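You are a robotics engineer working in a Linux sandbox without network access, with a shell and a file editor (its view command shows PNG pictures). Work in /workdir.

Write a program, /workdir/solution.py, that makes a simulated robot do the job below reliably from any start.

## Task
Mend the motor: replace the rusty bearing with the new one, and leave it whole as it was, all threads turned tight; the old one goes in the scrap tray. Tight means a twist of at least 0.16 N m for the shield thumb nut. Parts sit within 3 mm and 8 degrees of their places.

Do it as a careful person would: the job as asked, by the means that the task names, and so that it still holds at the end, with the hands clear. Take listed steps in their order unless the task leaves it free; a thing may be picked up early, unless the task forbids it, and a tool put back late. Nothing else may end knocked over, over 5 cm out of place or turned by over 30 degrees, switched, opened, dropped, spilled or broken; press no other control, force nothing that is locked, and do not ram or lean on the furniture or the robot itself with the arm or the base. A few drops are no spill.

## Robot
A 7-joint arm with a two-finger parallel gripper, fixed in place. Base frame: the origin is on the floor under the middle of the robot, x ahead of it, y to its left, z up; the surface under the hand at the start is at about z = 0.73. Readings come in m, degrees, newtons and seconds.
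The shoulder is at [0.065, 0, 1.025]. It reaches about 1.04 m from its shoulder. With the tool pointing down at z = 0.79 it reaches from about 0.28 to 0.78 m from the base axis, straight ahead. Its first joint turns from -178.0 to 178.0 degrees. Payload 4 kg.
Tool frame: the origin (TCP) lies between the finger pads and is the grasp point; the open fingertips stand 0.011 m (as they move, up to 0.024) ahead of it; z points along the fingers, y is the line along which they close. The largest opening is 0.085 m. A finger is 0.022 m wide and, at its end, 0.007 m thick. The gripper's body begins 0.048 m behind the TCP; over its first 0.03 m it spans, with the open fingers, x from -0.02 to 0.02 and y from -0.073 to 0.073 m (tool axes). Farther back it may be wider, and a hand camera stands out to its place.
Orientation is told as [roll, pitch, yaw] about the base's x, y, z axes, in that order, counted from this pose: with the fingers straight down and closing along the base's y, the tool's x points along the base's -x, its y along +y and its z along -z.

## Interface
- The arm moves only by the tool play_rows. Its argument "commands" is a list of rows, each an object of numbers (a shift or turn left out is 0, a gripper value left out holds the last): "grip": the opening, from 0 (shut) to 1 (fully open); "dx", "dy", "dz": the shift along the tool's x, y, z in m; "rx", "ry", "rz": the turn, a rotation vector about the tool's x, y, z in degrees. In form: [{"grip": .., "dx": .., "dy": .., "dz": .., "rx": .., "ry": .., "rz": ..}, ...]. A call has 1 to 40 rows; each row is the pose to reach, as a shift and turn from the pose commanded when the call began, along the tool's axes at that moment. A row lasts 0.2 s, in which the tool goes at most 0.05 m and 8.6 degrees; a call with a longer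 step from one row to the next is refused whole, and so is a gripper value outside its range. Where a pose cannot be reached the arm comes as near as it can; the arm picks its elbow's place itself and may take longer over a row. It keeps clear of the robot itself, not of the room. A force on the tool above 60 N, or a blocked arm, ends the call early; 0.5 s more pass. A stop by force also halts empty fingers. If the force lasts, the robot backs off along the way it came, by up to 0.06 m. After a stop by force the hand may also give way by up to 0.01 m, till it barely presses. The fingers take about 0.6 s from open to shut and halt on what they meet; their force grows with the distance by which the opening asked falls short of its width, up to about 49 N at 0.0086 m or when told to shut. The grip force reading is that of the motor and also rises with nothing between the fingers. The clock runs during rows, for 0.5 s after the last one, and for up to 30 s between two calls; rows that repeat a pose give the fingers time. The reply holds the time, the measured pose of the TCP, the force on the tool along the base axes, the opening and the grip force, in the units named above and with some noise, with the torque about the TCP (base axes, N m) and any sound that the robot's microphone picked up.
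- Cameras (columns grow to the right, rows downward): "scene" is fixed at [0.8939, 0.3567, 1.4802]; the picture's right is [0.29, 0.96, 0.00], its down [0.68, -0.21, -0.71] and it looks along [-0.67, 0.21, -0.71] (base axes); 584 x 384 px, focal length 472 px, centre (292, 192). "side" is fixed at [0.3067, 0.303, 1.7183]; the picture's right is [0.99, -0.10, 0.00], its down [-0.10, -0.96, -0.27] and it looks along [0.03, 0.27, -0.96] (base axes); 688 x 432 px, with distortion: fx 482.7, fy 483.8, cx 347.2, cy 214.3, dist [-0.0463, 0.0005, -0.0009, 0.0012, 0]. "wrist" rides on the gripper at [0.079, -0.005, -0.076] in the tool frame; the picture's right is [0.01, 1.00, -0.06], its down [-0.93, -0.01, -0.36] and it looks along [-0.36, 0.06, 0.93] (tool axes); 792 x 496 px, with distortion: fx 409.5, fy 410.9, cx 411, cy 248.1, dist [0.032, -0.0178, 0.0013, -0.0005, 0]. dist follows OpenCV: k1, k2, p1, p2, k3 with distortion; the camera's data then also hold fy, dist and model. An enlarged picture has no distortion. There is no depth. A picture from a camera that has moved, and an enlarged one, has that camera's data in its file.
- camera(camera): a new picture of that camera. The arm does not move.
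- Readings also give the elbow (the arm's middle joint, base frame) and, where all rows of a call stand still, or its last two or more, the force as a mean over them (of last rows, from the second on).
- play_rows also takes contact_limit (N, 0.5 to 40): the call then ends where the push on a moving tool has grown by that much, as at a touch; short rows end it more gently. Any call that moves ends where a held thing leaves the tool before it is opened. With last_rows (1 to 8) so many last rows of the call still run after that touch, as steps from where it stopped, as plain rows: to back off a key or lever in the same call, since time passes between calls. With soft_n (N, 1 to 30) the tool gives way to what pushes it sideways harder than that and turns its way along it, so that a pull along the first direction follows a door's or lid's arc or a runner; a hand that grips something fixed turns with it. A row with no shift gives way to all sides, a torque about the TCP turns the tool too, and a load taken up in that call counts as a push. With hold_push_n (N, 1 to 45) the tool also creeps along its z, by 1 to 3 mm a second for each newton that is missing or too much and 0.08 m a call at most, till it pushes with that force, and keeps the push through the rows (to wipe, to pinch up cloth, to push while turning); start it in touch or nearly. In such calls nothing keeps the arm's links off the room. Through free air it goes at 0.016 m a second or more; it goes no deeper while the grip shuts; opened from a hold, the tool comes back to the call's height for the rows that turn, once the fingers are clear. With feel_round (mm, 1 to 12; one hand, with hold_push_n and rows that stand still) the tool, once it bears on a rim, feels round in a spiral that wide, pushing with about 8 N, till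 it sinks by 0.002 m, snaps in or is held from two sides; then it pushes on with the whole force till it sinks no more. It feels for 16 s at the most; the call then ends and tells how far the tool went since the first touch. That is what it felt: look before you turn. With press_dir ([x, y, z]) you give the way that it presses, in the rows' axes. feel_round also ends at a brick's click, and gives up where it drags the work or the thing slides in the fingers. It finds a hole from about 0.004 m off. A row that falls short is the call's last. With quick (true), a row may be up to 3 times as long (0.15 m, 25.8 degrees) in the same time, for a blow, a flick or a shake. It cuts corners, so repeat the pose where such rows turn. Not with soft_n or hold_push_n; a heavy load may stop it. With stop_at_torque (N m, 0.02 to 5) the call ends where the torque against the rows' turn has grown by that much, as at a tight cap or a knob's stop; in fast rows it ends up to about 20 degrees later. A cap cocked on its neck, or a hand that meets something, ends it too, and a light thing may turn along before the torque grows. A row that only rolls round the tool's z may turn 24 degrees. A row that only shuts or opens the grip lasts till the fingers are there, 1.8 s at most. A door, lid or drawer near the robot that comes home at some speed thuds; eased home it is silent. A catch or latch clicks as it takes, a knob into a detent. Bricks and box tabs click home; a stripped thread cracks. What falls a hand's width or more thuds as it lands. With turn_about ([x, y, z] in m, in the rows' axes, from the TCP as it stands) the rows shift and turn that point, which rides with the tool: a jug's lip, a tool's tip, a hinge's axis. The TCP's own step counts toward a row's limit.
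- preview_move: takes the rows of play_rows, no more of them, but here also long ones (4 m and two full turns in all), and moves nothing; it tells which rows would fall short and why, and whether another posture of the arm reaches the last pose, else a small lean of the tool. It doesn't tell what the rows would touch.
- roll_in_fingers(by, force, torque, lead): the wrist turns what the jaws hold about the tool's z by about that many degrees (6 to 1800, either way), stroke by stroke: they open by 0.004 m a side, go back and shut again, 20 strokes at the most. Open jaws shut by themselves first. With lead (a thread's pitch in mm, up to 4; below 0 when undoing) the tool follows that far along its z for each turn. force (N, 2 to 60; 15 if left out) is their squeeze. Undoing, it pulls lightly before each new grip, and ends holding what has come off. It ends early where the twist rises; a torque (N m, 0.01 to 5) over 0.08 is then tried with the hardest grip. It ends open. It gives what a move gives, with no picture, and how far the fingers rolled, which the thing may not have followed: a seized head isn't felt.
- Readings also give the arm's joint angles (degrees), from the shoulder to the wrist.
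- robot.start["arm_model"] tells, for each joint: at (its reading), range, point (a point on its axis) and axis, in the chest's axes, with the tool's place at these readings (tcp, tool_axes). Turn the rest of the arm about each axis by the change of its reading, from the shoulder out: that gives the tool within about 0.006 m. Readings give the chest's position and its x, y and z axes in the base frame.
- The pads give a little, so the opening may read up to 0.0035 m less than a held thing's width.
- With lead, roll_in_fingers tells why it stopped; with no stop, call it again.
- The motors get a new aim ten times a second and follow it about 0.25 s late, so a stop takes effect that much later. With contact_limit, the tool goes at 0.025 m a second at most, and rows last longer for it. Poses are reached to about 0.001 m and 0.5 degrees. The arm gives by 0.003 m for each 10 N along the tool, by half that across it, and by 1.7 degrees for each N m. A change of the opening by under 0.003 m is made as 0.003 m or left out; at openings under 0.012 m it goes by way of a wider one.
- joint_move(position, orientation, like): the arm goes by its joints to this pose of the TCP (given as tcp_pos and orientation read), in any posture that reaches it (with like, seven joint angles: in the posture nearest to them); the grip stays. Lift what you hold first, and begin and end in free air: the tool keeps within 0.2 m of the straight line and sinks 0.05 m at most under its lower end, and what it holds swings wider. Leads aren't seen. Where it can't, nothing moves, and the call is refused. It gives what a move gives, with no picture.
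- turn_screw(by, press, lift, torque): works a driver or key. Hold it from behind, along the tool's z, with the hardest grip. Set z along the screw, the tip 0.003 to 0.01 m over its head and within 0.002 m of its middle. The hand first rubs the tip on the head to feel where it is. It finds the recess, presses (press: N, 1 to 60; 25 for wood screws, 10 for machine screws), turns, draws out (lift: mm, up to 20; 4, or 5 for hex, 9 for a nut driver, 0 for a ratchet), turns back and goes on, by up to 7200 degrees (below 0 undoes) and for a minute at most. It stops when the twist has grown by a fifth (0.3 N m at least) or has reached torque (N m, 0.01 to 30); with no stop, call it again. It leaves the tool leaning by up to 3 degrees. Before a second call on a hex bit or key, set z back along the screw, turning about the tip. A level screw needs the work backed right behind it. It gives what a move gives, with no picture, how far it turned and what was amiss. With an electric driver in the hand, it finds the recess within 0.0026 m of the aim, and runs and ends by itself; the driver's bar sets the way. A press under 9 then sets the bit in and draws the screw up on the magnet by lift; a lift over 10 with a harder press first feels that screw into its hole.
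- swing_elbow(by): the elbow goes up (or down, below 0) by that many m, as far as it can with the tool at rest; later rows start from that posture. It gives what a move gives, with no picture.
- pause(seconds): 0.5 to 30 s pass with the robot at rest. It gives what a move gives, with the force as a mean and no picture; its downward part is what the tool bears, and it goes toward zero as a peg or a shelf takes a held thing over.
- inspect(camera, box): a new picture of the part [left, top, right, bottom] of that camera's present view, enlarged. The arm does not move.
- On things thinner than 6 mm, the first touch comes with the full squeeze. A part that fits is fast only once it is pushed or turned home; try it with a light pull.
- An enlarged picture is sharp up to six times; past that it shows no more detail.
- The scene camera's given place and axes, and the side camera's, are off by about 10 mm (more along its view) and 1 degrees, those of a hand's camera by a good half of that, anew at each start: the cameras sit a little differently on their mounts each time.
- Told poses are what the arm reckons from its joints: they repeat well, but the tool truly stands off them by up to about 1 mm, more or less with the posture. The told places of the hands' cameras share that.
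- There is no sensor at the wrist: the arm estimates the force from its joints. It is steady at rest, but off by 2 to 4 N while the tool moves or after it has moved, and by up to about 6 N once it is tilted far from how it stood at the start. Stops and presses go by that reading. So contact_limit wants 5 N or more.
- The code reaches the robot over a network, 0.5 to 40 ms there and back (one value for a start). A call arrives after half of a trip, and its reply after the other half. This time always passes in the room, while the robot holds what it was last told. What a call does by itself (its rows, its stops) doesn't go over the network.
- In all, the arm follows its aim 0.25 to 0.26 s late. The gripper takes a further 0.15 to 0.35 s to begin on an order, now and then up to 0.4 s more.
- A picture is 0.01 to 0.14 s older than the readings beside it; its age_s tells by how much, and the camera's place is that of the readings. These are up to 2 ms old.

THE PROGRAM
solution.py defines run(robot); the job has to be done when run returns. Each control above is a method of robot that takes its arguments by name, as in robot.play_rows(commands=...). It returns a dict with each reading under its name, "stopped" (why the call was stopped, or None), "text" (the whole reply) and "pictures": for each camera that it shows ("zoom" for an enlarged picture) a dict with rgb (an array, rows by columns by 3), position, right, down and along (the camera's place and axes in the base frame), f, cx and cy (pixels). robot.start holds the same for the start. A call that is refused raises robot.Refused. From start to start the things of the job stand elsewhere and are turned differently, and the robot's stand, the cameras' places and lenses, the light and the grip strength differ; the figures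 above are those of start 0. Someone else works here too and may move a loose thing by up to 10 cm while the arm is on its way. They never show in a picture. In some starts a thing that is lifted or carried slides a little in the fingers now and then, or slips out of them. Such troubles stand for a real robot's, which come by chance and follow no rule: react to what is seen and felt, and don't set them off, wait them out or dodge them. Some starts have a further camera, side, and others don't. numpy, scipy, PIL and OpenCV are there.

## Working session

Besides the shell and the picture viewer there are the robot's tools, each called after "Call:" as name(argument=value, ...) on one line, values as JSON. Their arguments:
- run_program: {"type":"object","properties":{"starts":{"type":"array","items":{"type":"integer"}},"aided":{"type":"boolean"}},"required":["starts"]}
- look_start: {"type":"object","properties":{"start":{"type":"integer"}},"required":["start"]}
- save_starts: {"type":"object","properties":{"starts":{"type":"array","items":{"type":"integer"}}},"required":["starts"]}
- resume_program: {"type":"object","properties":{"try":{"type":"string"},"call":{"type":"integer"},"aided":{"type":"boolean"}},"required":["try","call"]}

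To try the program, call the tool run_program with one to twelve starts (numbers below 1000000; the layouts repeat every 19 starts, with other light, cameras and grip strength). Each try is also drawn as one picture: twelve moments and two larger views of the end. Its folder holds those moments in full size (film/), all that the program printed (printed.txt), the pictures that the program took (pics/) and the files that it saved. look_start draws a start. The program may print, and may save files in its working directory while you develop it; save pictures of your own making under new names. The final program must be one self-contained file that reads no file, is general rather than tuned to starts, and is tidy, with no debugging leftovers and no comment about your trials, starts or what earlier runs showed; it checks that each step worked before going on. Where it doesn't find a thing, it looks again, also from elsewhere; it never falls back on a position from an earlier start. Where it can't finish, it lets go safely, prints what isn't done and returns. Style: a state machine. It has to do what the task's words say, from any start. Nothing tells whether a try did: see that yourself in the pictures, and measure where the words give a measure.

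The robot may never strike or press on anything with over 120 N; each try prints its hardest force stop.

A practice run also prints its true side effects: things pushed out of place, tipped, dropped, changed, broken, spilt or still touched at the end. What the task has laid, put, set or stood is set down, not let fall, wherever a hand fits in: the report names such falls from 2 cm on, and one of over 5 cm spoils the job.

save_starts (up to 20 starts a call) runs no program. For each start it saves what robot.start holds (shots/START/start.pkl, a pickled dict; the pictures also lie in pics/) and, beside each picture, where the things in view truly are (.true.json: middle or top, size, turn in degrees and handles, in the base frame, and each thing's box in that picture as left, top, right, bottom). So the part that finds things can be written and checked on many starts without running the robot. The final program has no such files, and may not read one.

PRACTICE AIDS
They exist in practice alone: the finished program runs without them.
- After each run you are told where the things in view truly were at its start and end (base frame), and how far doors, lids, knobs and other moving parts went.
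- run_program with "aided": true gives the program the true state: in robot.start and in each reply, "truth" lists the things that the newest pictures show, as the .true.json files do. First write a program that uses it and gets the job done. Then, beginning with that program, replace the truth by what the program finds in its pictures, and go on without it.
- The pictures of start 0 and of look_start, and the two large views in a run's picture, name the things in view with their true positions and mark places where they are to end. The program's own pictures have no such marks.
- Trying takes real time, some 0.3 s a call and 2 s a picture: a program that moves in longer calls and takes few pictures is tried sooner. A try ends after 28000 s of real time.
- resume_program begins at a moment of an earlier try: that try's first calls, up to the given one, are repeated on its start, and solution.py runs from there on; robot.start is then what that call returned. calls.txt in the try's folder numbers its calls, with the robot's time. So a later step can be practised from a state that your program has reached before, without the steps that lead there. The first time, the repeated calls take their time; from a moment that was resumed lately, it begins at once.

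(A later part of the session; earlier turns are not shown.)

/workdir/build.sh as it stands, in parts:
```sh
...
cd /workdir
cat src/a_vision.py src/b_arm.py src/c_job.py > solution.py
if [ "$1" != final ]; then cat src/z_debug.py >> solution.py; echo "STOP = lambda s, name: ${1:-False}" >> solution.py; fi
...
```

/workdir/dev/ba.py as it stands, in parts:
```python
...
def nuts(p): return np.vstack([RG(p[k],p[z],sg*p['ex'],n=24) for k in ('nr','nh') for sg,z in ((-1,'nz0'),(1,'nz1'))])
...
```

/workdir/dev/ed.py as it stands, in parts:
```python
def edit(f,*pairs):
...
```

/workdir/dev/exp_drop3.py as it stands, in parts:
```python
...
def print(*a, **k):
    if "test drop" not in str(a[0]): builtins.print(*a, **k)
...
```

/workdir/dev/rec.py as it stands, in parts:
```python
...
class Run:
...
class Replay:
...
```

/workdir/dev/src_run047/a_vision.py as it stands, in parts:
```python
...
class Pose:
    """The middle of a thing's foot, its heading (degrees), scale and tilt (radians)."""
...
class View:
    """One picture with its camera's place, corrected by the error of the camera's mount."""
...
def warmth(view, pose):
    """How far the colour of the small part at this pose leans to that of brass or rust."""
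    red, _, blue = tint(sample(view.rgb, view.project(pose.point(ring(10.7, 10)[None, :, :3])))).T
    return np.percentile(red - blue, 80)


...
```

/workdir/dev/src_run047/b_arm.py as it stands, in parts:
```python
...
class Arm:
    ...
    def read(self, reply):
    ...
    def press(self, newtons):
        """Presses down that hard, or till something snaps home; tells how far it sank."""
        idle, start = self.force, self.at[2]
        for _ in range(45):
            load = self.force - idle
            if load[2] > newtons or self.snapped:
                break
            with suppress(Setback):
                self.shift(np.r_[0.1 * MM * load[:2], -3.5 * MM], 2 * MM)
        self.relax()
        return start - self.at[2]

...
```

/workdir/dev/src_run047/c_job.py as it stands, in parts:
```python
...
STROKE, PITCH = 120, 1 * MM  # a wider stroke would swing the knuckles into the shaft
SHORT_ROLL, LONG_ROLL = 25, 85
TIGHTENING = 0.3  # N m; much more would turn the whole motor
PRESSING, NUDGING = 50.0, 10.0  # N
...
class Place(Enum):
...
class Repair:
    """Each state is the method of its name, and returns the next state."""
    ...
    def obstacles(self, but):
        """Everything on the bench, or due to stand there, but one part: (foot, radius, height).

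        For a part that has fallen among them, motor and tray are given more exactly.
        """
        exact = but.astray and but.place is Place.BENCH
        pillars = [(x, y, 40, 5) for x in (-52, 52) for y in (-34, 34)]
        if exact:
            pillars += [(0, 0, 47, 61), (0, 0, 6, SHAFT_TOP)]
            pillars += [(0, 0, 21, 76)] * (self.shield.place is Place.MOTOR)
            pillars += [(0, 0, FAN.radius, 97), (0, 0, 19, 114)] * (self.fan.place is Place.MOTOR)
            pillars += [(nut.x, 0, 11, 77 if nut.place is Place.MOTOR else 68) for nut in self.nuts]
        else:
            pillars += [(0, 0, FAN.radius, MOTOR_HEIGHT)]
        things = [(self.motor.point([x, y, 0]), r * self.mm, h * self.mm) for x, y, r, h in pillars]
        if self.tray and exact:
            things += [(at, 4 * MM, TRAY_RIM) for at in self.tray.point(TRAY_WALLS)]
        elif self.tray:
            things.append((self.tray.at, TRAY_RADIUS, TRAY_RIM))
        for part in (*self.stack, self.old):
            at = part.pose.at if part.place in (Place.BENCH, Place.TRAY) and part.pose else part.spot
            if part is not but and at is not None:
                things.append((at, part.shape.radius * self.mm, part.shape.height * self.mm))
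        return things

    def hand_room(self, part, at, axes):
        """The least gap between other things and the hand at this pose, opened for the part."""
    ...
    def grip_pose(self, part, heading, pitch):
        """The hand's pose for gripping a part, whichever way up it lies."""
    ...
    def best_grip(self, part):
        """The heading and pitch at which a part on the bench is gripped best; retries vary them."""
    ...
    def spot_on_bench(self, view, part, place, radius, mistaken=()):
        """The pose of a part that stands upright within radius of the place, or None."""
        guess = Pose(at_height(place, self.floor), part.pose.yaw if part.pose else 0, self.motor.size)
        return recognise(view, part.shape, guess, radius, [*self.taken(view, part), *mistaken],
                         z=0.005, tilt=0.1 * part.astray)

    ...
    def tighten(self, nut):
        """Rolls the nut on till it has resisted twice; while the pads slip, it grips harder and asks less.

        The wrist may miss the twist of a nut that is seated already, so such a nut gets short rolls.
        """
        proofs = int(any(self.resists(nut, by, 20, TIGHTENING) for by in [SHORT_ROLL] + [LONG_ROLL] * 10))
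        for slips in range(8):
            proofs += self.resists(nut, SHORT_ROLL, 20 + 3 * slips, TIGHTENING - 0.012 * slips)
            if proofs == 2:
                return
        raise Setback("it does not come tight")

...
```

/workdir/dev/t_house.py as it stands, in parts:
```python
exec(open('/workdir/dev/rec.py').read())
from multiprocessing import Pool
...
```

```bash
cd /workdir && python3 - <<'E'
import sys; sys.path.insert(0,'dev')
from ed import edit
edit('c_job.py',("[LONG_ROLL] * 10","[LONG_ROLL] * 12"),
("SHORT_ROLL, LONG_ROLL = 25, 85\n","SHORT_ROLL, LONG_ROLL = 25, 85  # degrees; past a quarter turn the motor's two ends could be mistaken\n"))
edit('b_arm.py',("for _ in range(45):","for _ in range(30):"))
E
./build.sh final && awk 'length>110' solution.py; sed -n 1,24p solution.py; python3 -m pyflakes solution.py 2>&1 | head; grep -n "#" solution.py | cut -c1-150 | grep -v "# ---"; rm -rf dev/src_final2; cp -r src dev/src_final2; cp solution.py dev/solution_final2.py
```

```text
1641 solution.py
"""Replaces the rusty bearing of a fan motor with the new one.

The job is a state machine (class Repair). Parts are found by fitting their outlines to the
wrist camera's pictures; heights and seats are confirmed by touch.
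"""
import math
from collections import Counter
from contextlib import suppress
from dataclasses import dataclass, replace
from enum import Enum, auto
from operator import itemgetter

import cv2
import numpy as np
from scipy import fft, ndimage, optimize
from scipy.spatial.transform import Rotation

MM = 0.001
UP = np.array([0.0, 0.0, 1.0])


# ---------------------------------------------------------------- geometry

def spin(degrees):
python3.13: No module named pyflakes
70:# An outline is an array of edge samples, each a point (mm) and a tangent.
107:    face: np.ndarray    # the nearly level outline that it is searched by
108:    detail: np.ndarray  # further edges, for the exact fit
109:    period: float       # turn after which it looks the same; 0 if round
112:    seat: float         # height of its foot on the motor
113:    perch: float        # the same before it is pressed or screwed home
114:    waist: float        # diameter where it is gripped
115:    tips: float         # height of the fingertips in that grip
116:    straddle: float     # opening at which the fingertips stand on its top
117:    # Only of a part that can land any way up:
118:    barrels: tuple = ()  # radius, low and high of each of its cylinders
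119:    leans: tuple = ()    # the angles at which it can lie
157:MOUNT_ERROR = np.array([0.006, 0.006, 0.015, 0.01, 0.01, 0.01])  # likely size, m and radians
430:    disc = cv2.getStructuringElement(cv2.MORPH_ELLIPSE, (29, 29))  # wider than the rusty bearing
476:TOUCH = 7.0  # N
477:LEEWAY = 0.014  # how far from the expected height a touch may come
675:BENCH_Z = 0.74  # rough height of the work; the true one is measured
676:BOARD = 0.0115  # thickness of the board that the work stands on
678:TRAY_WALLS = repeated(chain((48, -38.5, 0), (48, 38.5, 0), (-48, 38.5, 0), gap=8), 2)[:, :3]  # mm
679:STROKE, PITCH = 120, 1 * MM  # a wider stroke would swing the knuckles into the shaft
680:SHORT_ROLL, LONG_ROLL = 25, 85  # degrees; past a quarter turn the motor's two ends could be mistaken
681:TIGHTENING = 0.3  # N m; much more would turn the whole motor
682:PRESSING, NUDGING = 50.0, 10.0  # N
683:CELL = 4 * MM  # of the map of the bench
686:WIDE = (SHIELD, FAN)  # in the hand, these hide the motor from the camera
719:    x: float = 0.0            # where its seat lies along the motor's x, mm
720:    warm: bool = False        # in colour
722:    secured: bool = True      # known to sit home and fast
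723:    astray: bool = False      # it fell or is in the way, and has to be set down anew
724:    twist: float = 0.0        # its heading on the motor, degrees
725:    pose: Pose = None         # where it was last known to be
726:    spot: np.ndarray = None   # where it waits on the bench
740:    true: bool = True  # it has not slid far enough to want a new grip
893:            leaning_out = (azimuth(self.motor.at), 25)  # so the shoulder has strength left to pull
939:            if fan_on:  # the blades may hide or cover it
942:            if failures == 2:  # it may lie under the fan on the bench
1058:                part.place, part.astray = Place.MOTOR, False  # the shaft may have caught it
1183:        unsure = [p.pose.at for p in self.strays() if p is not part]  # these get five times the berth
1185:        carrying = 1 if part.shape in WIDE or part.astray else 4  # a small part that falls may roll far
1375:        if part.astray and failures % 2:  # something may have hidden it from that side
1460:        squared = turn(np.cross(held[:, 2], held[:, 2] * [1, 0, 1]))  # by the pads, as they close
```

Call:
run_program(starts=[324,325,326,327,328,329,330,331,332,333,334,335])

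```text
start 324: the program ran to its end; ended at 927 s after 653 calls; force stops 0; side effects: none; picture: runs/048_start324/film.png
truly, at the start (base frame, m): new bearing middle [0.235, 0.486, 0.745], turned 57.0 degrees; motor end shield middle [0.083, 0.636, 0.819], turned 15.0 degrees; motor fan middle [0.082, 0.643, 0.846], turned 15.0 degrees; shield thumb nut middle [0.143, 0.652, 0.822], turned 15.0 degrees; shaft cap middle [0.083, 0.636, 0.876], turned 15.0 degrees; motor scrap top [0.368, 0.616, 0.755], turned 15.0 degrees; fan motor middle [0.083, 0.636, 0.815], turned 15.0 degrees; motor job board middle [0.086, 0.627, 0.746], turned 15.0 degrees
truly, at the end (base frame, m): new bearing middle [0.084, 0.637, 0.818], turned -24.0 degrees; motor end shield middle [0.084, 0.637, 0.819], turned 15.0 degrees; motor fan middle [-0.121, 0.607, 0.774], turned 15.0 degrees; shield thumb nut middle [0.132, 0.544, 0.76], turned -87.0 degrees; shield thumb nut middle [0.216, 0.688, 0.76], turned -41.0 degrees; shaft cap middle [0.222, 0.617, 0.759], turned -128.0 degrees; rusty bearing middle [0.37, 0.617, 0.76], turned 104.0 degrees; motor scrap top [0.368, 0.617, 0.755], turned 15.0 degrees; fan motor middle [0.084, 0.637, 0.815], turned 15.0 degrees; motor job board middle [0.086, 0.628, 0.746], turned 15.0 degrees; scrap tray middle [0.368, 0.617, 0.762], turned 15.0 degrees; motor leaflet middle [0.111, 0.932, 0.873], turned 21.0 degrees
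FETCH, first nut: it is not to be seen
FETCH, first nut: it is not to be seen
FETCH, first nut: it is not to be seen
FETCH, first nut: it is not to be seen
FETCH, first nut: it is not to be seen
FETCH, first nut: it is not to be seen
Not done: the first nut is not in place; the second nut is not in place; the fan is not in place; the cap is not in place

start 325: the program ran to its end; ended at 1316 s after 751 calls; force stops 0; side effects: none; picture: runs/048_start325/film.png
truly, at the start (base frame, m): new bearing middle [0.584, 0.349, 0.745], turned -8.0 degrees; motor end shield middle [0.451, 0.468, 0.807], turned -8.0 degrees; motor fan middle [0.452, 0.475, 0.833], turned -8.0 degrees; shaft cap middle [0.451, 0.468, 0.863], turned -8.0 degrees; motor scrap top [0.699, 0.332, 0.744], turned -8.0 degrees; scrap tray middle [0.699, 0.332, 0.751], turned -8.0 degrees; fan motor middle [0.451, 0.468, 0.803], turned -8.0 degrees; motor job board middle [0.45, 0.459, 0.734], turned -8.0 degrees
truly, at the end (base frame, m): new bearing middle [0.451, 0.468, 0.806], turned -8.0 degrees; motor end shield middle [0.452, 0.469, 0.807], turned -8.0 degrees; motor fan middle [0.453, 0.475, 0.833], turned -8.0 degrees; shield thumb nut middle [0.391, 0.477, 0.81], turned -58.0 degrees; shaft cap middle [0.451, 0.468, 0.863], turned 23.0 degrees; rusty bearing middle [0.701, 0.332, 0.749], turned 82.0 degrees; motor scrap top [0.7, 0.332, 0.744], turned -8.0 degrees; fan motor middle [0.451, 0.468, 0.803], turned -8.0 degrees; motor job board middle [0.45, 0.459, 0.734], turned -8.0 degrees; motor leaflet middle [0.425, 0.763, 0.861], turned -13.0 degrees; scrap tray middle [0.7, 0.332, 0.751], turned -8.0 degrees
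The motor is mended.

start 326: the program ran to its end; ended at 1248 s after 736 calls; force stops 0; side effects: none; picture: runs/048_start326/film.png
truly, at the start (base frame, m): new bearing middle [0.532, 0.345, 0.755], turned -3.0 degrees; motor end shield middle [0.378, 0.449, 0.818], turned -3.0 degrees; motor fan middle [0.378, 0.455, 0.845], turned -3.0 degrees; shield thumb nut middle [0.316, 0.452, 0.822], turned 143.0 degrees; shield thumb nut middle [0.44, 0.446, 0.821], turned -3.0 degrees; shaft cap middle [0.378, 0.449, 0.876], turned -3.0 degrees; motor scrap top [0.657, 0.346, 0.754], turned -177.0 degrees; blue shirt middle [-0.095, 0.654, 0.786], its own corners (two of the hem, then the upper outer ends) [[0.0, 0.658, 0.746], [-0.106, 0.636, 0.744], [-0.008, 0.779, 0.754], [-0.029, 0.591, 0.744]], the middle of its top edge [-0.203, 0.692, 0.747], 12% lying open
truly, at the end (base frame, m): new bearing middle [0.377, 0.448, 0.817], turned 12.0 degrees; motor end shield middle [0.377, 0.448, 0.818], turned -3.0 degrees; motor fan middle [0.377, 0.455, 0.845], turned -3.0 degrees; shield thumb nut middle [0.315, 0.451, 0.821], turned 150.0 degrees; shield thumb nut middle [0.438, 0.445, 0.821], turned 5.0 degrees; shaft cap middle [0.376, 0.448, 0.876], turned 40.0 degrees; rusty bearing middle [0.659, 0.346, 0.759], turned 93.0 degrees; motor scrap top [0.657, 0.346, 0.754], turned -177.0 degrees; fan motor middle [0.376, 0.448, 0.814], turned -3.0 degrees; motor job board middle [0.377, 0.439, 0.744], turned -3.0 degrees; motor leaflet middle [0.364, 0.716, 0.871], turned -1.0 degrees; scrap tray middle [0.657, 0.346, 0.761], turned -177.0 degrees
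The motor is mended.

start 327: the program ran to its end; ended at 1204 s after 734 calls; force stops 0; side effects: none; picture: runs/048_start327/film.png
truly, at the start (base frame, m): new bearing middle [0.455, 0.327, 0.751], turned -3.0 degrees; motor end shield middle [0.303, 0.433, 0.814], turned -3.0 degrees; motor fan middle [0.303, 0.44, 0.841], turned -3.0 degrees; shield thumb nut middle [0.241, 0.436, 0.817], turned -3.0 degrees; shaft cap middle [0.303, 0.433, 0.871], turned -3.0 degrees; motor scrap top [0.585, 0.326, 0.75], turned -167.0 degrees; blue shirt middle [-0.17, 0.638, 0.782], its own corners (two of the hem, then the upper outer ends) [[-0.076, 0.642, 0.742], [-0.181, 0.62, 0.74], [-0.083, 0.763, 0.751], [-0.104, 0.575, 0.74]], the middle of its top edge [-0.279, 0.676, 0.744], 12% lying open
truly, at the end (base frame, m): new bearing middle [0.303, 0.433, 0.813], turned -2.0 degrees; motor end shield middle [0.303, 0.433, 0.814], turned -3.0 degrees; motor fan middle [0.303, 0.44, 0.841], turned -2.0 degrees; shield thumb nut middle [0.242, 0.436, 0.817], turned -128.0 degrees; shield thumb nut middle [0.364, 0.43, 0.817], turned -102.0 degrees; shaft cap middle [0.303, 0.433, 0.871], turned 24.0 degrees; rusty bearing middle [0.59, 0.326, 0.756], turned 103.0 degrees; motor scrap top [0.586, 0.326, 0.75], turned -167.0 degrees; fan motor middle [0.303, 0.433, 0.81], turned -3.0 degrees; motor job board middle [0.303, 0.423, 0.741], turned -3.0 degrees; motor leaflet middle [0.32, 0.752, 0.868], turned -3.0 degrees; scrap tray middle [0.586, 0.326, 0.758], turned -167.0 degrees
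FIND_MOTOR, motor: the move left the arm's reach
The motor is mended.

start 328: the program ran to its end; ended at 1215 s after 735 calls; force stops 0; side effects: none; picture: runs/048_start328/film.png
truly, at the start (base frame, m): new bearing middle [0.352, 0.492, 0.749], turned 12.0 degrees; motor end shield middle [0.178, 0.554, 0.809], turned 12.0 degrees; motor fan middle [0.176, 0.56, 0.835], turned 12.0 degrees; shield thumb nut middle [0.235, 0.566, 0.814], turned 176.0 degrees; shaft cap middle [0.178, 0.554, 0.864], turned 12.0 degrees; motor scrap top [0.486, 0.513, 0.748], turned 4.0 degrees; fan motor middle [0.178, 0.554, 0.805], turned 12.0 degrees; motor job board middle [0.18, 0.544, 0.739], turned 12.0 degrees; scrap tray middle [0.486, 0.513, 0.755], turned 4.0 degrees
truly, at the end (base frame, m): new bearing middle [0.178, 0.555, 0.808], turned 12.0 degrees; motor end shield middle [0.179, 0.555, 0.809], turned 12.0 degrees; motor fan middle [0.177, 0.561, 0.835], turned 12.0 degrees; shield thumb nut middle [0.12, 0.542, 0.812], turned 13.0 degrees; shield thumb nut middle [0.236, 0.566, 0.812], turned -175.0 degrees; shaft cap middle [0.178, 0.554, 0.864], turned 36.0 degrees; rusty bearing middle [0.487, 0.514, 0.753], turned 90.0 degrees; motor scrap top [0.486, 0.514, 0.748], turned 4.0 degrees; fan motor middle [0.178, 0.554, 0.805], turned 12.0 degrees; motor job board middle [0.18, 0.544, 0.739], turned 12.0 degrees; motor leaflet middle [0.21, 0.912, 0.866], turned 5.0 degrees; scrap tray middle [0.486, 0.514, 0.755], turned 4.0 degrees
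The motor is mended.

start 329: the program ran to its end; ended at 1900 s after 979 calls; force stops 0; side effects: none; picture: runs/048_start329/film.png
truly, at the start (base frame, m): new bearing middle [0.525, 0.51, 0.748], turned 4.0 degrees; motor end shield middle [0.361, 0.596, 0.81], turned 4.0 degrees; motor fan middle [0.36, 0.603, 0.837], turned 4.0 degrees; shield thumb nut middle [0.3, 0.591, 0.813], turned 4.0 degrees; shield thumb nut middle [0.422, 0.601, 0.814], turned -16.0 degrees; shaft cap middle [0.361, 0.596, 0.867], turned 4.0 degrees; motor scrap top [0.657, 0.526, 0.748], turned -69.0 degrees
truly, at the end (base frame, m): new bearing middle [0.362, 0.598, 0.809], turned 48.0 degrees; motor end shield middle [0.362, 0.598, 0.81], turned 5.0 degrees; motor fan middle [0.197, 0.48, 0.766], turned 5.0 degrees; shield thumb nut middle [0.302, 0.592, 0.813], turned 128.0 degrees; shield thumb nut middle [0.423, 0.603, 0.813], turned 170.0 degrees; shaft cap middle [0.478, 0.504, 0.751], turned 6.0 degrees; rusty bearing middle [0.658, 0.526, 0.753], turned 25.0 degrees; motor scrap top [0.657, 0.526, 0.748], turned -69.0 degrees; fan motor middle [0.362, 0.597, 0.806], turned 5.0 degrees; motor job board middle [0.362, 0.587, 0.737], turned 4.0 degrees; motor leaflet middle [0.268, 0.883, 0.864], turned 12.0 degrees; scrap tray middle [0.657, 0.526, 0.755], turned -69.0 degrees
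FETCH, new bearing: the fingers met something on their way down
SECURE, second nut: the move left the arm's reach
SECURE, second nut: the move left the arm's reach
TAKE_OFF, second nut: the move left the arm's reach
TAKE_OFF, second nut: the move left the arm's reach
SECURE, second nut: the move left the arm's reach
SECURE, second nut: the move left the arm's reach
SECURE, second nut: the move left the arm's reach
SECURE, second nut: the move left the arm's reach
Not done: the second nut is not in place; the fan is not in place; the cap is not in place

start 330: the program ran to its end; ended at 1348 s after 803 calls; force stops 0; side effects: none; picture: runs/048_start330/film.png
truly, at the start (base frame, m): new bearing middle [0.532, 0.406, 0.753], turned 5.0 degrees; motor end shield middle [0.367, 0.487, 0.812], turned 5.0 degrees; motor fan middle [0.367, 0.494, 0.837], turned 5.0 degrees; shield thumb nut middle [0.425, 0.492, 0.817], turned -18.0 degrees; shaft cap middle [0.367, 0.487, 0.866], turned 5.0 degrees; motor scrap top [0.652, 0.403, 0.752], turned -177.0 degrees
truly, at the end (base frame, m): new bearing middle [0.368, 0.486, 0.811], turned 5.0 degrees; motor end shield middle [0.368, 0.486, 0.812], turned 5.0 degrees; motor fan middle [0.367, 0.492, 0.837], turned 5.0 degrees; shield thumb nut middle [0.31, 0.481, 0.815], turned 121.0 degrees; shield thumb nut middle [0.426, 0.49, 0.815], turned 120.0 degrees; shaft cap middle [0.368, 0.486, 0.866], turned 50.0 degrees; rusty bearing middle [0.654, 0.403, 0.757], turned 102.0 degrees; motor scrap top [0.653, 0.403, 0.752], turned -177.0 degrees; fan motor middle [0.368, 0.486, 0.808], turned 5.0 degrees; motor job board middle [0.368, 0.478, 0.742], turned 5.0 degrees; motor leaflet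 middle [0.407, 0.765, 0.869], turned 1.0 degrees; scrap tray middle [0.653, 0.403, 0.76], turned -177.0 degrees
The motor is mended.

start 331: the program ran to its end; ended at 1259 s after 778 calls; force stops 0; side effects: none; picture: runs/048_start331/film.png
truly, at the start (base frame, m): new bearing middle [0.431, 0.47, 0.748], turned 13.0 degrees; motor end shield middle [0.264, 0.528, 0.806], turned 13.0 degrees; motor fan middle [0.263, 0.534, 0.831], turned 13.0 degrees; shield thumb nut middle [0.32, 0.541, 0.809], turned 13.0 degrees; shaft cap middle [0.264, 0.528, 0.86], turned 13.0 degrees; motor scrap top [0.545, 0.497, 0.747], turned 13.0 degrees; fan motor middle [0.264, 0.528, 0.802], turned 13.0 degrees; motor job board middle [0.267, 0.519, 0.738], turned 13.0 degrees; scrap tray middle [0.545, 0.497, 0.754], turned 13.0 degrees
truly, at the end (base frame, m): new bearing middle [0.265, 0.529, 0.805], turned 13.0 degrees; motor end shield middle [0.265, 0.529, 0.806], turned 13.0 degrees; motor fan middle [0.263, 0.535, 0.831], turned 13.0 degrees; shield thumb nut middle [0.209, 0.515, 0.809], turned -115.0 degrees; shield thumb nut middle [0.32, 0.541, 0.809], turned -116.0 degrees; shaft cap middle [0.265, 0.528, 0.86], turned 127.0 degrees; rusty bearing middle [0.545, 0.497, 0.752], turned 103.0 degrees; motor scrap top [0.545, 0.497, 0.747], turned 13.0 degrees; fan motor middle [0.265, 0.528, 0.802], turned 13.0 degrees; motor job board middle [0.267, 0.519, 0.738], turned 13.0 degrees; motor leaflet middle [0.136, 0.803, 0.865], turned 6.0 degrees; scrap tray middle [0.545, 0.497, 0.754], turned 13.0 degrees
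The motor is mended.

start 332: the program ran to its end; ended at 1245 s after 712 calls; force stops 0; side effects: none; picture: runs/048_start332/film.png
truly, at the start (base frame, m): new bearing middle [0.376, 0.551, 0.742], turned 4.0 degrees; motor end shield middle [0.213, 0.633, 0.807], turned 4.0 degrees; motor fan middle [0.212, 0.64, 0.835], turned 4.0 degrees; shield thumb nut middle [0.149, 0.628, 0.81], turned 4.0 degrees; shaft cap middle [0.213, 0.633, 0.867], turned 4.0 degrees; motor scrap top [0.509, 0.567, 0.74], turned 102.0 degrees
truly, at the end (base frame, m): new bearing middle [0.213, 0.634, 0.806], turned 4.0 degrees; motor end shield middle [0.213, 0.634, 0.807], turned 4.0 degrees; motor fan middle [0.212, 0.641, 0.835], turned 4.0 degrees; shield thumb nut middle [0.149, 0.629, 0.81], turned 148.0 degrees; shaft cap middle [0.213, 0.634, 0.867], turned -116.0 degrees; rusty bearing middle [0.511, 0.568, 0.746], turned 11.0 degrees; motor scrap top [0.509, 0.567, 0.74], turned 102.0 degrees; fan motor middle [0.213, 0.634, 0.803], turned 4.0 degrees; motor job board middle [0.213, 0.624, 0.731], turned 4.0 degrees; motor leaflet middle [0.242, 0.973, 0.857], turned 5.0 degrees; scrap tray middle [0.509, 0.567, 0.747], turned 102.0 degrees
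The motor is mended.

start 333: the program ran to its end; ended at 1331 s after 821 calls; force stops 0; side effects: none; picture: runs/048_start333/film.png
truly, at the start (base frame, m): new bearing middle [0.191, -0.61, 0.753], turned -105.0 degrees; motor end shield middle [0.321, -0.492, 0.812], turned -105.0 degrees; motor fan middle [0.327, -0.493, 0.837], turned -105.0 degrees; shield thumb nut middle [0.336, -0.436, 0.815], turned -105.0 degrees; shield thumb nut middle [0.307, -0.547, 0.816], turned -153.0 degrees; shaft cap middle [0.321, -0.492, 0.866], turned -105.0 degrees; motor scrap top [0.162, -0.722, 0.752], turned -105.0 degrees; blue shirt middle [0.62, -0.072, 0.785], its own corners (two of the hem, then the upper outer ends) [[0.604, -0.165, 0.745], [0.604, -0.057, 0.743], [0.725, -0.182, 0.753], [0.545, -0.124, 0.742]], the middle of its top edge [0.679, 0.027, 0.746], 12% lying open; washing basket middle [0.644, -0.069, 0.782], turned -15.0 degrees
truly, at the end (base frame, m): new bearing middle [0.323, -0.491, 0.811], turned -105.0 degrees; motor end shield middle [0.323, -0.492, 0.812], turned -105.0 degrees; motor fan middle [0.329, -0.493, 0.837], turned -105.0 degrees; shield thumb nut middle [0.338, -0.436, 0.815], turned -68.0 degrees; shield thumb nut middle [0.307, -0.547, 0.815], turned -97.0 degrees; shaft cap middle [0.322, -0.491, 0.866], turned -59.0 degrees; rusty bearing middle [0.162, -0.724, 0.757], turned -15.0 degrees; motor scrap top [0.162, -0.722, 0.752], turned -105.0 degrees; fan motor middle [0.322, -0.491, 0.808], turned -105.0 degrees; motor job board middle [0.312, -0.489, 0.743], turned -105.0 degrees; motor leaflet middle [0.62, -0.541, 0.87], turned -113.0 degrees; scrap tray middle [0.162, -0.722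, 0.759], turned -105.0 degrees
The motor is mended.

start 334: the program ran to its end; ended at 1293 s after 802 calls; force stops 0; side effects: none; picture: runs/048_start334/film.png
truly, at the start (base frame, m): new bearing middle [0.486, 0.473, 0.753], turned 10.0 degrees; motor end shield middle [0.323, 0.543, 0.814], turned 10.0 degrees; motor fan middle [0.321, 0.549, 0.84], turned 10.0 degrees; shield thumb nut middle [0.264, 0.532, 0.818], turned 113.0 degrees; shaft cap middle [0.323, 0.543, 0.869], turned 10.0 degrees; motor scrap top [0.601, 0.494, 0.752], turned 10.0 degrees; blue shirt middle [-0.184, 0.637, 0.785], its own corners (two of the hem, then the upper outer ends) [[-0.093, 0.662, 0.744], [-0.191, 0.616, 0.743], [-0.128, 0.778, 0.753], [-0.105, 0.591, 0.742]], the middle of its top edge [-0.298, 0.649, 0.746], 12% lying open; washing basket middle [-0.196, 0.658, 0.78], turned 100.0 degrees; fan motor middle [0.323, 0.543, 0.81], turned 10.0 degrees
truly, at the end (base frame, m): new bearing middle [0.323, 0.543, 0.813], turned 10.0 degrees; motor end shield middle [0.323, 0.542, 0.814], turned 10.0 degrees; motor fan middle [0.322, 0.549, 0.84], turned 10.0 degrees; shield thumb nut middle [0.264, 0.532, 0.817], turned -13.0 degrees; shaft cap middle [0.323, 0.543, 0.869], turned 45.0 degrees; rusty bearing middle [0.601, 0.494, 0.757], turned 100.0 degrees; motor scrap top [0.601, 0.494, 0.752], turned 10.0 degrees; fan motor middle [0.323, 0.543, 0.81], turned 10.0 degrees; motor job board middle [0.325, 0.533, 0.743], turned 10.0 degrees; motor leaflet middle [0.2, 0.816, 0.87], turned 12.0 degrees; scrap tray middle [0.601, 0.494, 0.76], turned 10.0 degrees
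MOUNT, shield: it has slid in the fingers
The motor is mended.

start 335: the program ran to its end; ended at 1227 s after 752 calls; force stops 0; side effects: none; picture: runs/048_start335/film.png
truly, at the start (base frame, m): new bearing middle [0.428, 0.496, 0.751], turned 7.0 degrees; motor end shield middle [0.258, 0.576, 0.813], turned 7.0 degrees; motor fan middle [0.257, 0.582, 0.839], turned 7.0 degrees; shield thumb nut middle [0.319, 0.583, 0.817], turned 59.0 degrees; shaft cap middle [0.258, 0.576, 0.87], turned 7.0 degrees; motor scrap top [0.562, 0.509, 0.75], turned -161.0 degrees; fan motor middle [0.258, 0.576, 0.809], turned 7.0 degrees; motor job board middle [0.259, 0.566, 0.74], turned 7.0 degrees
truly, at the end (base frame, m): new bearing middle [0.258, 0.574, 0.812], turned -5.0 degrees; motor end shield middle [0.258, 0.574, 0.813], turned 6.0 degrees; motor fan middle [0.257, 0.58, 0.839], turned 7.0 degrees; shield thumb nut middle [0.197, 0.567, 0.816], turned -171.0 degrees; shield thumb nut middle [0.318, 0.58, 0.816], turned 52.0 degrees; shaft cap middle [0.257, 0.573, 0.87], turned 34.0 degrees; rusty bearing middle [0.563, 0.511, 0.755], turned 108.0 degrees; motor scrap top [0.562, 0.509, 0.75], turned -161.0 degrees; fan motor middle [0.257, 0.573, 0.809], turned 6.0 degrees; motor job board middle [0.259, 0.566, 0.74], turned 7.0 degrees; motor leaflet middle [0.295, 0.913, 0.867], turned 5.0 degrees; scrap tray middle [0.562, 0.509, 0.756], turned -161.0 degrees
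MOUNT, shield: it has slid in the fingers
The motor is mended.
```

```bash
cd /workdir; ls runs/048_start324/pics | wc -l; ls runs/048_start324/pics/*.png | sed 's/.*\///' | sort -n | tr '\n' ' ' | sed 's/\.png//g; s/_wrist/w/g; s/_zoom/z/g' | cut -c1-1500; echo; tail -5 runs/048_start329/calls.txt; cat runs/048_start324/pics/090*.json | cut -c1-600
```

```text
362
000_scene 000_side 000w 002_side 003_scene 008w 011w 012z 016w 017z 020w 021z 026w 027z 031w 032z 035w 036z 049w 053w 058w 059z 067w 068z 080w 081z 088w 096w 099w 104w 105z 111w 125w 132w 139w 142w 147w 148z 172w 173z 182w 183z 189w 197w 200w 204w 205z 226w 227z 235w 236z 242w 249w 252w 256w 257z 262w 277w 280w 286w 293w 294z 299w 300z 316w 320w 321z 328w 332w 336w 337z 343w 344z 348w 349z 352w 353z 392w 393z 396w 400w 401z 406w 411w 426w 430w 431z 435w 436z 437z 440w 443w 444z 445z 448w 449z 451z 454w 457w 460w 463w 466w 469w 470z 476w 479w 480z 481z 485w 486z 487z 490w 493w 494z 495z 498w 501w 504w 507w 510w 513w 514z 520w 524w 525z 526z 529w 530z 533w 534z 535z 538w 539z 540z 543w 546w 549w 552w 555w 558w 559z 566w 570w 571z 579w 585w 591w 594w 597w 601w 606w 609w 612w 615w 618w 621w 624w 630w 633w 636w 640w 645w 648w 651w 654w 657w 660w 663w 664z 670w 673w 676w 679w 685w 688w 691w 694w 697w 700w 703w 704z 

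974 1897.4 s play_rows
975 1898.2 s joint_move
976 1899.2 s pause
977 1899.3 s camera
978 1899.6 s inspectcat: 'runs/048_start324/pics/090*.json': No such file or directory
```

```bash
cd /workdir && cat runs/048_start324/pics/435_wrist.json | tr -d ' \n' | cut -c1-500; python3 - <<'E'
import cv2,numpy as np,glob
ims=[]
for n in (426,430,431,435,436,437):
    f=glob.glob(f'/workdir/runs/048_start324/pics/{n}_*.png')[0]; im=cv2.resize(cv2.imread(f),(480,300),interpolation=cv2.INTER_AREA); cv2.putText(im,str(n),(4,16),0,.6,(0,255,255),2); ims.append(im)
cv2.imwrite('/tmp/m.png',np.vstack([np.hstack(ims[:3]),np.hstack(ims[3:])]))
E
```

```text
{"position":[0.3936,0.5754,1.1099],"right":[0.3188,-0.9477,-0.0143],"down":[-0.8626,-0.2965,0.4099],"along":[-0.3927,-0.1183,-0.912],"f":390.8,"cx":373.2,"cy":251.0,"fy":390.9,"dist":[-0.036,0.0057,0.0008,-0.0002,0],"model":"radial","age_s":0.025}
```

View /tmp/m.png

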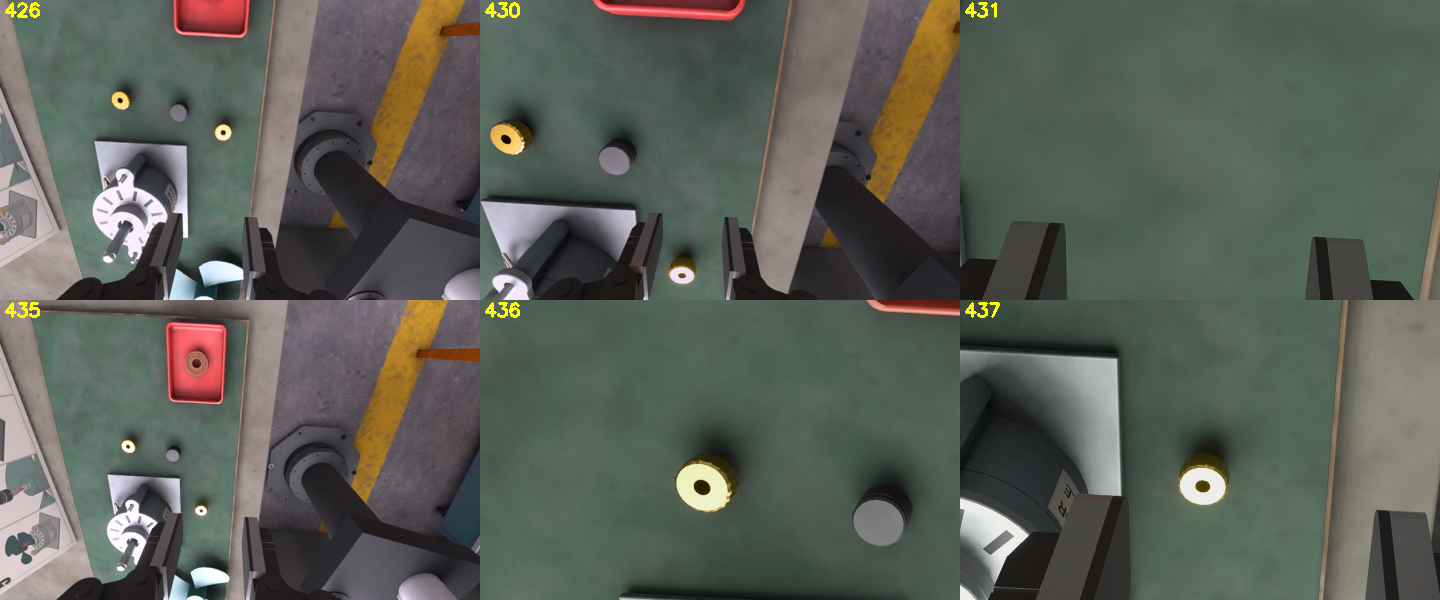

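```bash
cd /workdir && cat > dev/t_324.py <<'E'
exec(open('/workdir/dev/rec.py').read()); import json
def V(n,run='048_start324'):
    f=glob.glob(f'/workdir/runs/{run}/pics/{n:03d}_*.png')[0]
    return View({**json.load(open(f[:-3]+'json')),'rgb':cv2.imread(f)[:,:,::-1].copy()},np.zeros(6))
J=Repair(Replay(Run('047_start312')))
J.motor=Pose(np.array([.084,.637,.7515]),15-180,1.025)
for p,at in((J.nuts[0],(.132,.544)),(J.nuts[1],(.216,.688)),(J.cap,(.222,.617)),(J.fan,(-.12,.60))):
    p.place=Place.BENCH; p.pose=Pose(np.array([*at,.7515]),0,1.025)
J.new.place=Place.MOTOR; J.old.place=Place.TRAY; J.tray=Pose(np.array([.368,.617,.77]),15)
nut=J.nuts[0]
for yaw in (15,-165):
    J.motor=replace(J.motor,yaw=yaw)
    g=J.best_grip(nut); print('grip',g,'room',J.hand_room(nut,*J.grip_pose(nut,*g)))
for n in (426,435,440,443,448,454,469,476,479,485):
    v=V(n); q=J.spot_on_bench(v,nut,np.array([.19,.56,.7515]),.16)
    print(n,None if q is None else (q.at.round(3),round(warmth(v,q),3)))
E
python3 dev/t_324.py; sed -n '/^def warmth(/,/^def /p' src/a_vision.py; grep -n "^FAN" -A3 src/a_vision.py
```

```text
grip (np.int64(-35), 0) room -0.018368418744925556
grip (np.int64(-75), 0) room -0.018368418744925556
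426 (array([0.207, 0.551, 0.754]), np.float32(0.26))
435 (array([0.209, 0.678, 0.759]), np.float32(0.277))
440 (array([0.127, 0.54 , 0.758]), np.float32(0.306))
443 (array([0.122, 0.539, 0.755]), np.float32(0.284))
448 (array([0.124, 0.536, 0.756]), np.float32(0.308))
454 (array([0.211, 0.678, 0.758]), np.float32(0.361))
469 (array([0.122, 0.538, 0.756]), np.float32(0.262))
476 (array([0.125, 0.538, 0.756]), np.float32(0.344))
479 (array([0.127, 0.537, 0.758]), np.float32(0.372))
485 (array([0.127, 0.541, 0.76 ]), np.float32(0.281))
def warmth(view, pose):
    """How far the colour of the small part at this pose leans to that of brass or rust."""
    red, _, blue = tint(sample(view.rgb, view.project(pose.point(ring(10.7, 10)[None, :, :3])))).T
    return np.percentile(red - blue, 80)


def find_lumps(view, middle, radius, taken):
136:FAN = Shape(repeated(BLADE, 3, 90), ring(18.5, 44),
137-            period=120, radius=81, height=44, seat=70, perch=70, waist=38, tips=32.5, straddle=20)
138-NUT = Shape(joined(ring(10, 16), ring(3.25, 16)), NOTHING,
139-            period=0, radius=11, height=16, seat=61, perch=68, waist=22, tips=3, straddle=13.2,
```

```bash
cd /workdir && python3 - <<'E'
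import sys; sys.path.insert(0,'dev')
from ed import edit
edit('c_job.py',("""        For a part that has fallen among them, motor and tray are given more exactly.
""","""        For a part that is to be picked up from among them, motor and tray are given more exactly.
"""),("exact = but.astray and but.place is Place.BENCH","exact = but.place is Place.BENCH"))
E
./build.sh; ls runs/048_start329; awk '{printf "%s:%s ", $1, substr($4,1,4)}' runs/048_start329/calls.txt | grep -o " 7[2-9][0-9]:[a-z]*\| 8[0-6][0-9]:[a-z]*" | tr -d '\n' | sed 's/ [0-9]*:play/./g'
```

```text
1701 solution.py
calls.txt
film
film.png
pics
printed.txt
solution.py
.. 722:paus 723:came 724:insp...... 731:join 732:paus 733:came 734:insp.. 737:paus 738:came 739:insp... 743:swin....... 751:swin 752:join........................... 780:paus 781:came 782:insp... 786:swin 787:join.. 790:paus 791:came 792:insp.... 797:paus 798:came.. 801:join 802:paus 803:came.. 806:paus 807:came 808:insp... 812:paus 813:came 814:insp... 818:paus 819:came 820:insp.. 823:paus 824:came 825:insp.................. 844:join..... 850:join........... 862:swin 863:join..... 869:join
```

Call:
run_program(starts=[324,327,329])

```text
start 324: the program ran to its end; ended at 1235 s after 708 calls; force stops 0; side effects: none; picture: runs/049_start324/film.png
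truly, at the start (base frame, m): new bearing middle [0.235, 0.486, 0.745], turned 57.0 degrees; motor end shield middle [0.083, 0.636, 0.819], turned 15.0 degrees; motor fan middle [0.082, 0.643, 0.846], turned 15.0 degrees; shield thumb nut middle [0.143, 0.652, 0.822], turned 15.0 degrees; shaft cap middle [0.083, 0.636, 0.876], turned 15.0 degrees; motor scrap top [0.368, 0.616, 0.755], turned 15.0 degrees; fan motor middle [0.083, 0.636, 0.815], turned 15.0 degrees; motor job board middle [0.086, 0.627, 0.746], turned 15.0 degrees
truly, at the end (base frame, m): new bearing middle [0.084, 0.638, 0.818], turned -28.0 degrees; motor end shield middle [0.084, 0.638, 0.819], turned 15.0 degrees; motor fan middle [0.082, 0.644, 0.846], turned 14.0 degrees; shield thumb nut middle [0.024, 0.622, 0.822], turned 76.0 degrees; shield thumb nut middle [0.143, 0.653, 0.822], turned 110.0 degrees; shaft cap middle [0.083, 0.637, 0.876], turned -126.0 degrees; rusty bearing middle [0.37, 0.617, 0.76], turned 117.0 degrees; motor scrap top [0.368, 0.617, 0.755], turned 15.0 degrees; fan motor middle [0.083, 0.637, 0.815], turned 15.0 degrees; motor job board middle [0.086, 0.628, 0.746], turned 15.0 degrees; motor leaflet middle [0.111, 0.932, 0.873], turned 21.0 degrees; scrap tray middle [0.368, 0.617, 0.762], turned 15.0 degrees
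The motor is mended.
sim 1234.9 real 1893 calls 708 pics 141

start 327: the program ran to its end; ended at 1312 s after 811 calls; force stops 0; side effects: none; picture: runs/049_start327/film.png
truly, at the start (base frame, m): new bearing middle [0.455, 0.327, 0.751], turned -3.0 degrees; motor end shield middle [0.303, 0.433, 0.814], turned -3.0 degrees; motor fan middle [0.303, 0.44, 0.841], turned -3.0 degrees; shield thumb nut middle [0.241, 0.436, 0.817], turned -3.0 degrees; shaft cap middle [0.303, 0.433, 0.871], turned -3.0 degrees; motor scrap top [0.585, 0.326, 0.75], turned -167.0 degrees; blue shirt middle [-0.17, 0.638, 0.782], its own corners (two of the hem, then the upper outer ends) [[-0.076, 0.642, 0.742], [-0.181, 0.62, 0.74], [-0.083, 0.763, 0.751], [-0.104, 0.575, 0.74]], the middle of its top edge [-0.279, 0.676, 0.744], 12% lying open
truly, at the end (base frame, m): new bearing middle [0.303, 0.434, 0.813], turned -10.0 degrees; motor end shield middle [0.303, 0.434, 0.814], turned -3.0 degrees; motor fan middle [0.303, 0.441, 0.841], turned -3.0 degrees; shield thumb nut middle [0.241, 0.437, 0.817], turned -110.0 degrees; shaft cap middle [0.303, 0.434, 0.871], turned -11.0 degrees; rusty bearing middle [0.59, 0.327, 0.756], turned 101.0 degrees; motor scrap top [0.585, 0.326, 0.75], turned -167.0 degrees; fan motor middle [0.303, 0.434, 0.81], turned -3.0 degrees; motor job board middle [0.302, 0.424, 0.741], turned -3.0 degrees; motor leaflet middle [0.32, 0.752, 0.868], turned -3.0 degrees; scrap tray middle [0.585, 0.326, 0.758], turned -167.0 degrees
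FIND_MOTOR, motor: the move left the arm's reach
FETCH, cap: stopped in row 6: the held thing left the tool; the commanded pose is now the measured one
The motor is mended.
sim 1312.4 real 1987 calls 811 pics 166

start 329: the program ran to its end; ended at 1346 s after 740 calls; force stops 0; side effects: none; picture: runs/049_start329/film.png
truly, at the start (base frame, m): new bearing middle [0.525, 0.51, 0.748], turned 4.0 degrees; motor end shield middle [0.361, 0.596, 0.81], turned 4.0 degrees; motor fan middle [0.36, 0.603, 0.837], turned 4.0 degrees; shield thumb nut middle [0.3, 0.591, 0.813], turned 4.0 degrees; shield thumb nut middle [0.422, 0.601, 0.814], turned -16.0 degrees; shaft cap middle [0.361, 0.596, 0.867], turned 4.0 degrees; motor scrap top [0.657, 0.526, 0.748], turned -69.0 degrees
truly, at the end (base frame, m): new bearing middle [0.361, 0.596, 0.809], turned 22.0 degrees; motor end shield middle [0.362, 0.597, 0.81], turned 4.0 degrees; motor fan middle [0.361, 0.603, 0.837], turned 4.0 degrees; shield thumb nut middle [0.3, 0.592, 0.813], turned 138.0 degrees; shield thumb nut middle [0.422, 0.601, 0.813], turned -89.0 degrees; shaft cap middle [0.361, 0.596, 0.867], turned 5.0 degrees; rusty bearing middle [0.657, 0.525, 0.753], turned 26.0 degrees; motor scrap top [0.657, 0.526, 0.748], turned -69.0 degrees; fan motor middle [0.361, 0.596, 0.806], turned 4.0 degrees; motor job board middle [0.362, 0.587, 0.737], turned 4.0 degrees; motor leaflet middle [0.268, 0.883, 0.864], turned 12.0 degrees; scrap tray middle [0.657, 0.526, 0.755], turned -69.0 degrees
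The motor is mended.
sim 1346.0 real 2154 calls 740 pics 145
```

```bash
cd /workdir && grep -n "roll\|swing" runs/048_start329/calls.txt | awk '{printf "%s:%s ", $2, substr($4,1,4)}'; echo; python3 - <<'E'
import pickle,numpy as np,json,glob
R=pickle.load(open('/workdir/runs/049_start329/rec.pkl','rb'))
idx=[i for i,(n,k,r) in enumerate(R) if n=='roll_in_fingers']
for n,k,r in R[idx[-3]:idx[-2]+1]:
    if isinstance(r,str): print(n,'REFUSED',r[:150]); continue
    if 'joint angles' in r and n not in('camera','inspect'): print(n[:5],len(k.get('commands',())),r['tcp_pos'],r['orientation'],r['joint angles'])
print([r[:100] for n,k,r in R if isinstance(r,str)])
R=pickle.load(open('/workdir/runs/049_start327/rec.pkl','rb'))
for n,k,r in R[:9]:
    if isinstance(r,str): print(n,'REFUSED',r[:150]); continue
    if 'joint angles' in r and n not in('camera','inspect'): print(n[:5],len(k.get('commands',())),r['tcp_pos'],r['orientation'],r['joint angles'], r['text'][r['text'].find('out of reach')-80:][:300] if 'out of reach' in r['text'] else '')
for f in sorted(glob.glob('/workdir/runs/048_start329/pics/7[0-9][0-9]_wrist.json')):
    d=json.load(open(f)); print(f[-14:-11],d['position'],d['along'])
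E
```

```text
297.0:swin 466.6:swin 913.7:roll 930.5:roll 948.9:roll 967.6:roll 992.4:roll 1014.3:roll 1197.1:roll 1215.0:roll 1234.1:roll 1255.0:roll 1280.4:roll 1302.9:roll 1360.0:swin 1375.5:swin 1556.4:swin 1736.1:swin 1751.1:roll 1768.9:roll 1788.4:roll 1809.9:roll 1835.8:roll 1858.1:roll 
roll_ 0 [0.4215, 0.6023, 0.8374] [-0.2, 0.0, 141.5] [59.3, 67.7, 1.7, 29.2, -1.6, 82.9, -96.9]
play_ 3 [0.4213, 0.6016, 0.9086] [-0.2, 0.0, 141.5] [59.2, 67.0, 2.0, 17.6, -1.9, 95.2, -97.1]
play_ 1 [0.4219, 0.6013, 0.9235] [-0.7, -0.1, 141.5] [59.1, 66.7, 2.1, 15.6, -1.9, 97.0, -97.0]
joint 0 [0.4212, 0.6019, 0.9237] [-0.7, -0.1, 141.5] [59.2, 66.7, 2.1, 15.7, -1.9, 97.0, -97.1]
play_ 6 [0.3606, 0.5966, 0.9239] [0.2, 0.0, -175.8] [62.2, 57.7, -3.5, 35.5, 3.1, 87.0, -60.1]
pause 0 [0.3608, 0.5967, 0.9238] [0.2, 0.0, -175.9] [62.2, 57.7, -3.5, 35.5, 3.1, 87.0, -60.2]
play_ 1 [0.3608, 0.5966, 0.9237] [0.2, 0.0, -175.9] [62.2, 57.7, -3.5, 35.5, 3.1, 87.0, -60.2]
play_ 6 [0.4214, 0.6011, 0.9235] [-0.4, 0.8, -133.1] [57.7, 66.6, -8.7, 16.4, 7.8, 96.4, -13.3]
play_ 2 [0.422, 0.6015, 0.8629] [-0.1, 0.2, -133.1] [57.1, 67.3, -8.6, 26.1, 7.9, 86.7, -14.1]
play_ 6 [0.422, 0.6013, 0.8361] [-0.1, 0.1, -133.1] [57.0, 68.0, -8.6, 29.4, 7.9, 82.8, -14.3]
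roll_ 0 [0.4204, 0.6016, 0.8376] [-0.1, -0.1, -154.5] [57.8, 67.9, -5.1, 29.0, 4.7, 83.2, -34.8]
[]
start 0 [-0.0078, 0.3762, 1.108] [0.0, 0.0, 0.1] [99.0, 9.4, -1.2, 84.7, 0.2, 85.8, 79.9] 
play_ 1 [-0.0076, 0.3762, 1.108] [0.0, 0.0, 0.1] [99.0, 9.4, -1.2, 84.7, 0.1, 85.8, 80.0] 
play_ 10 [0.0143, 0.3799, 1.1026] [0.0, 0.1, -0.4] [99.8, 9.4, 3.9, 85.6, -0.7, 85.0, 83.7] t angles: [99.8, 9.4, 3.9, 85.6, -0.7, 85.0, 83.7]
elbow: [0.054, 0.0689, 1.44]
out of reach, approached as far as the arm can: row 1 (row 1: the arm would meet the robot's body; short by 0.011 m and 0.0 degrees)
joints allow a turn about the tool's z of: [110.0, 0.0]
chest position: [-0.0001, -0.00
play_ 1 [0.0136, 0.38, 1.1029] [0.0, 0.0, -0.4] [99.8, 9.4, 3.8, 85.6, -0.7, 84.9, 83.6] 
play_ 9 [0.3076, 0.4403, 1.0313] [0.3, -0.1, -9.7] [76.5, 28.5, 27.1, 73.7, -12.9, 80.3, 120.2] 
704 [0.4445, 0.6052, 1.0016] [-0.4981, -0.0738, -0.864]
716 [0.4444, 0.6057, 1.002] [-0.4964, -0.0705, -0.8653]
728 [0.4445, 0.6057, 1.0022] [-0.495, -0.0733, -0.8658]
741 [0.4452, 0.6055, 1.0022] [-0.4976, -0.0734, -0.8642]
751 [0.4448, 0.6052, 1.0017] [-0.4962, -0.0699, -0.8654]
761 [0.4449, 0.6053, 1.0019] [-0.4954, -0.0698, -0.8659]
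766 [0.4449, 0.6053, 1.0019] [-0.4954, -0.0697, -0.8659]
776 [0.4448, 0.6052, 1.0022] [-0.4959, -0.0705, -0.8655]
781 [0.4448, 0.6051, 1.0022] [-0.4958, -0.0704, -0.8656]
791 [0.4453, 0.6048, 1.0024] [-0.496, -0.071, -0.8654]
796 [0.4445, 0.6051, 1.0022] [-0.496, -0.0707, -0.8654]
```

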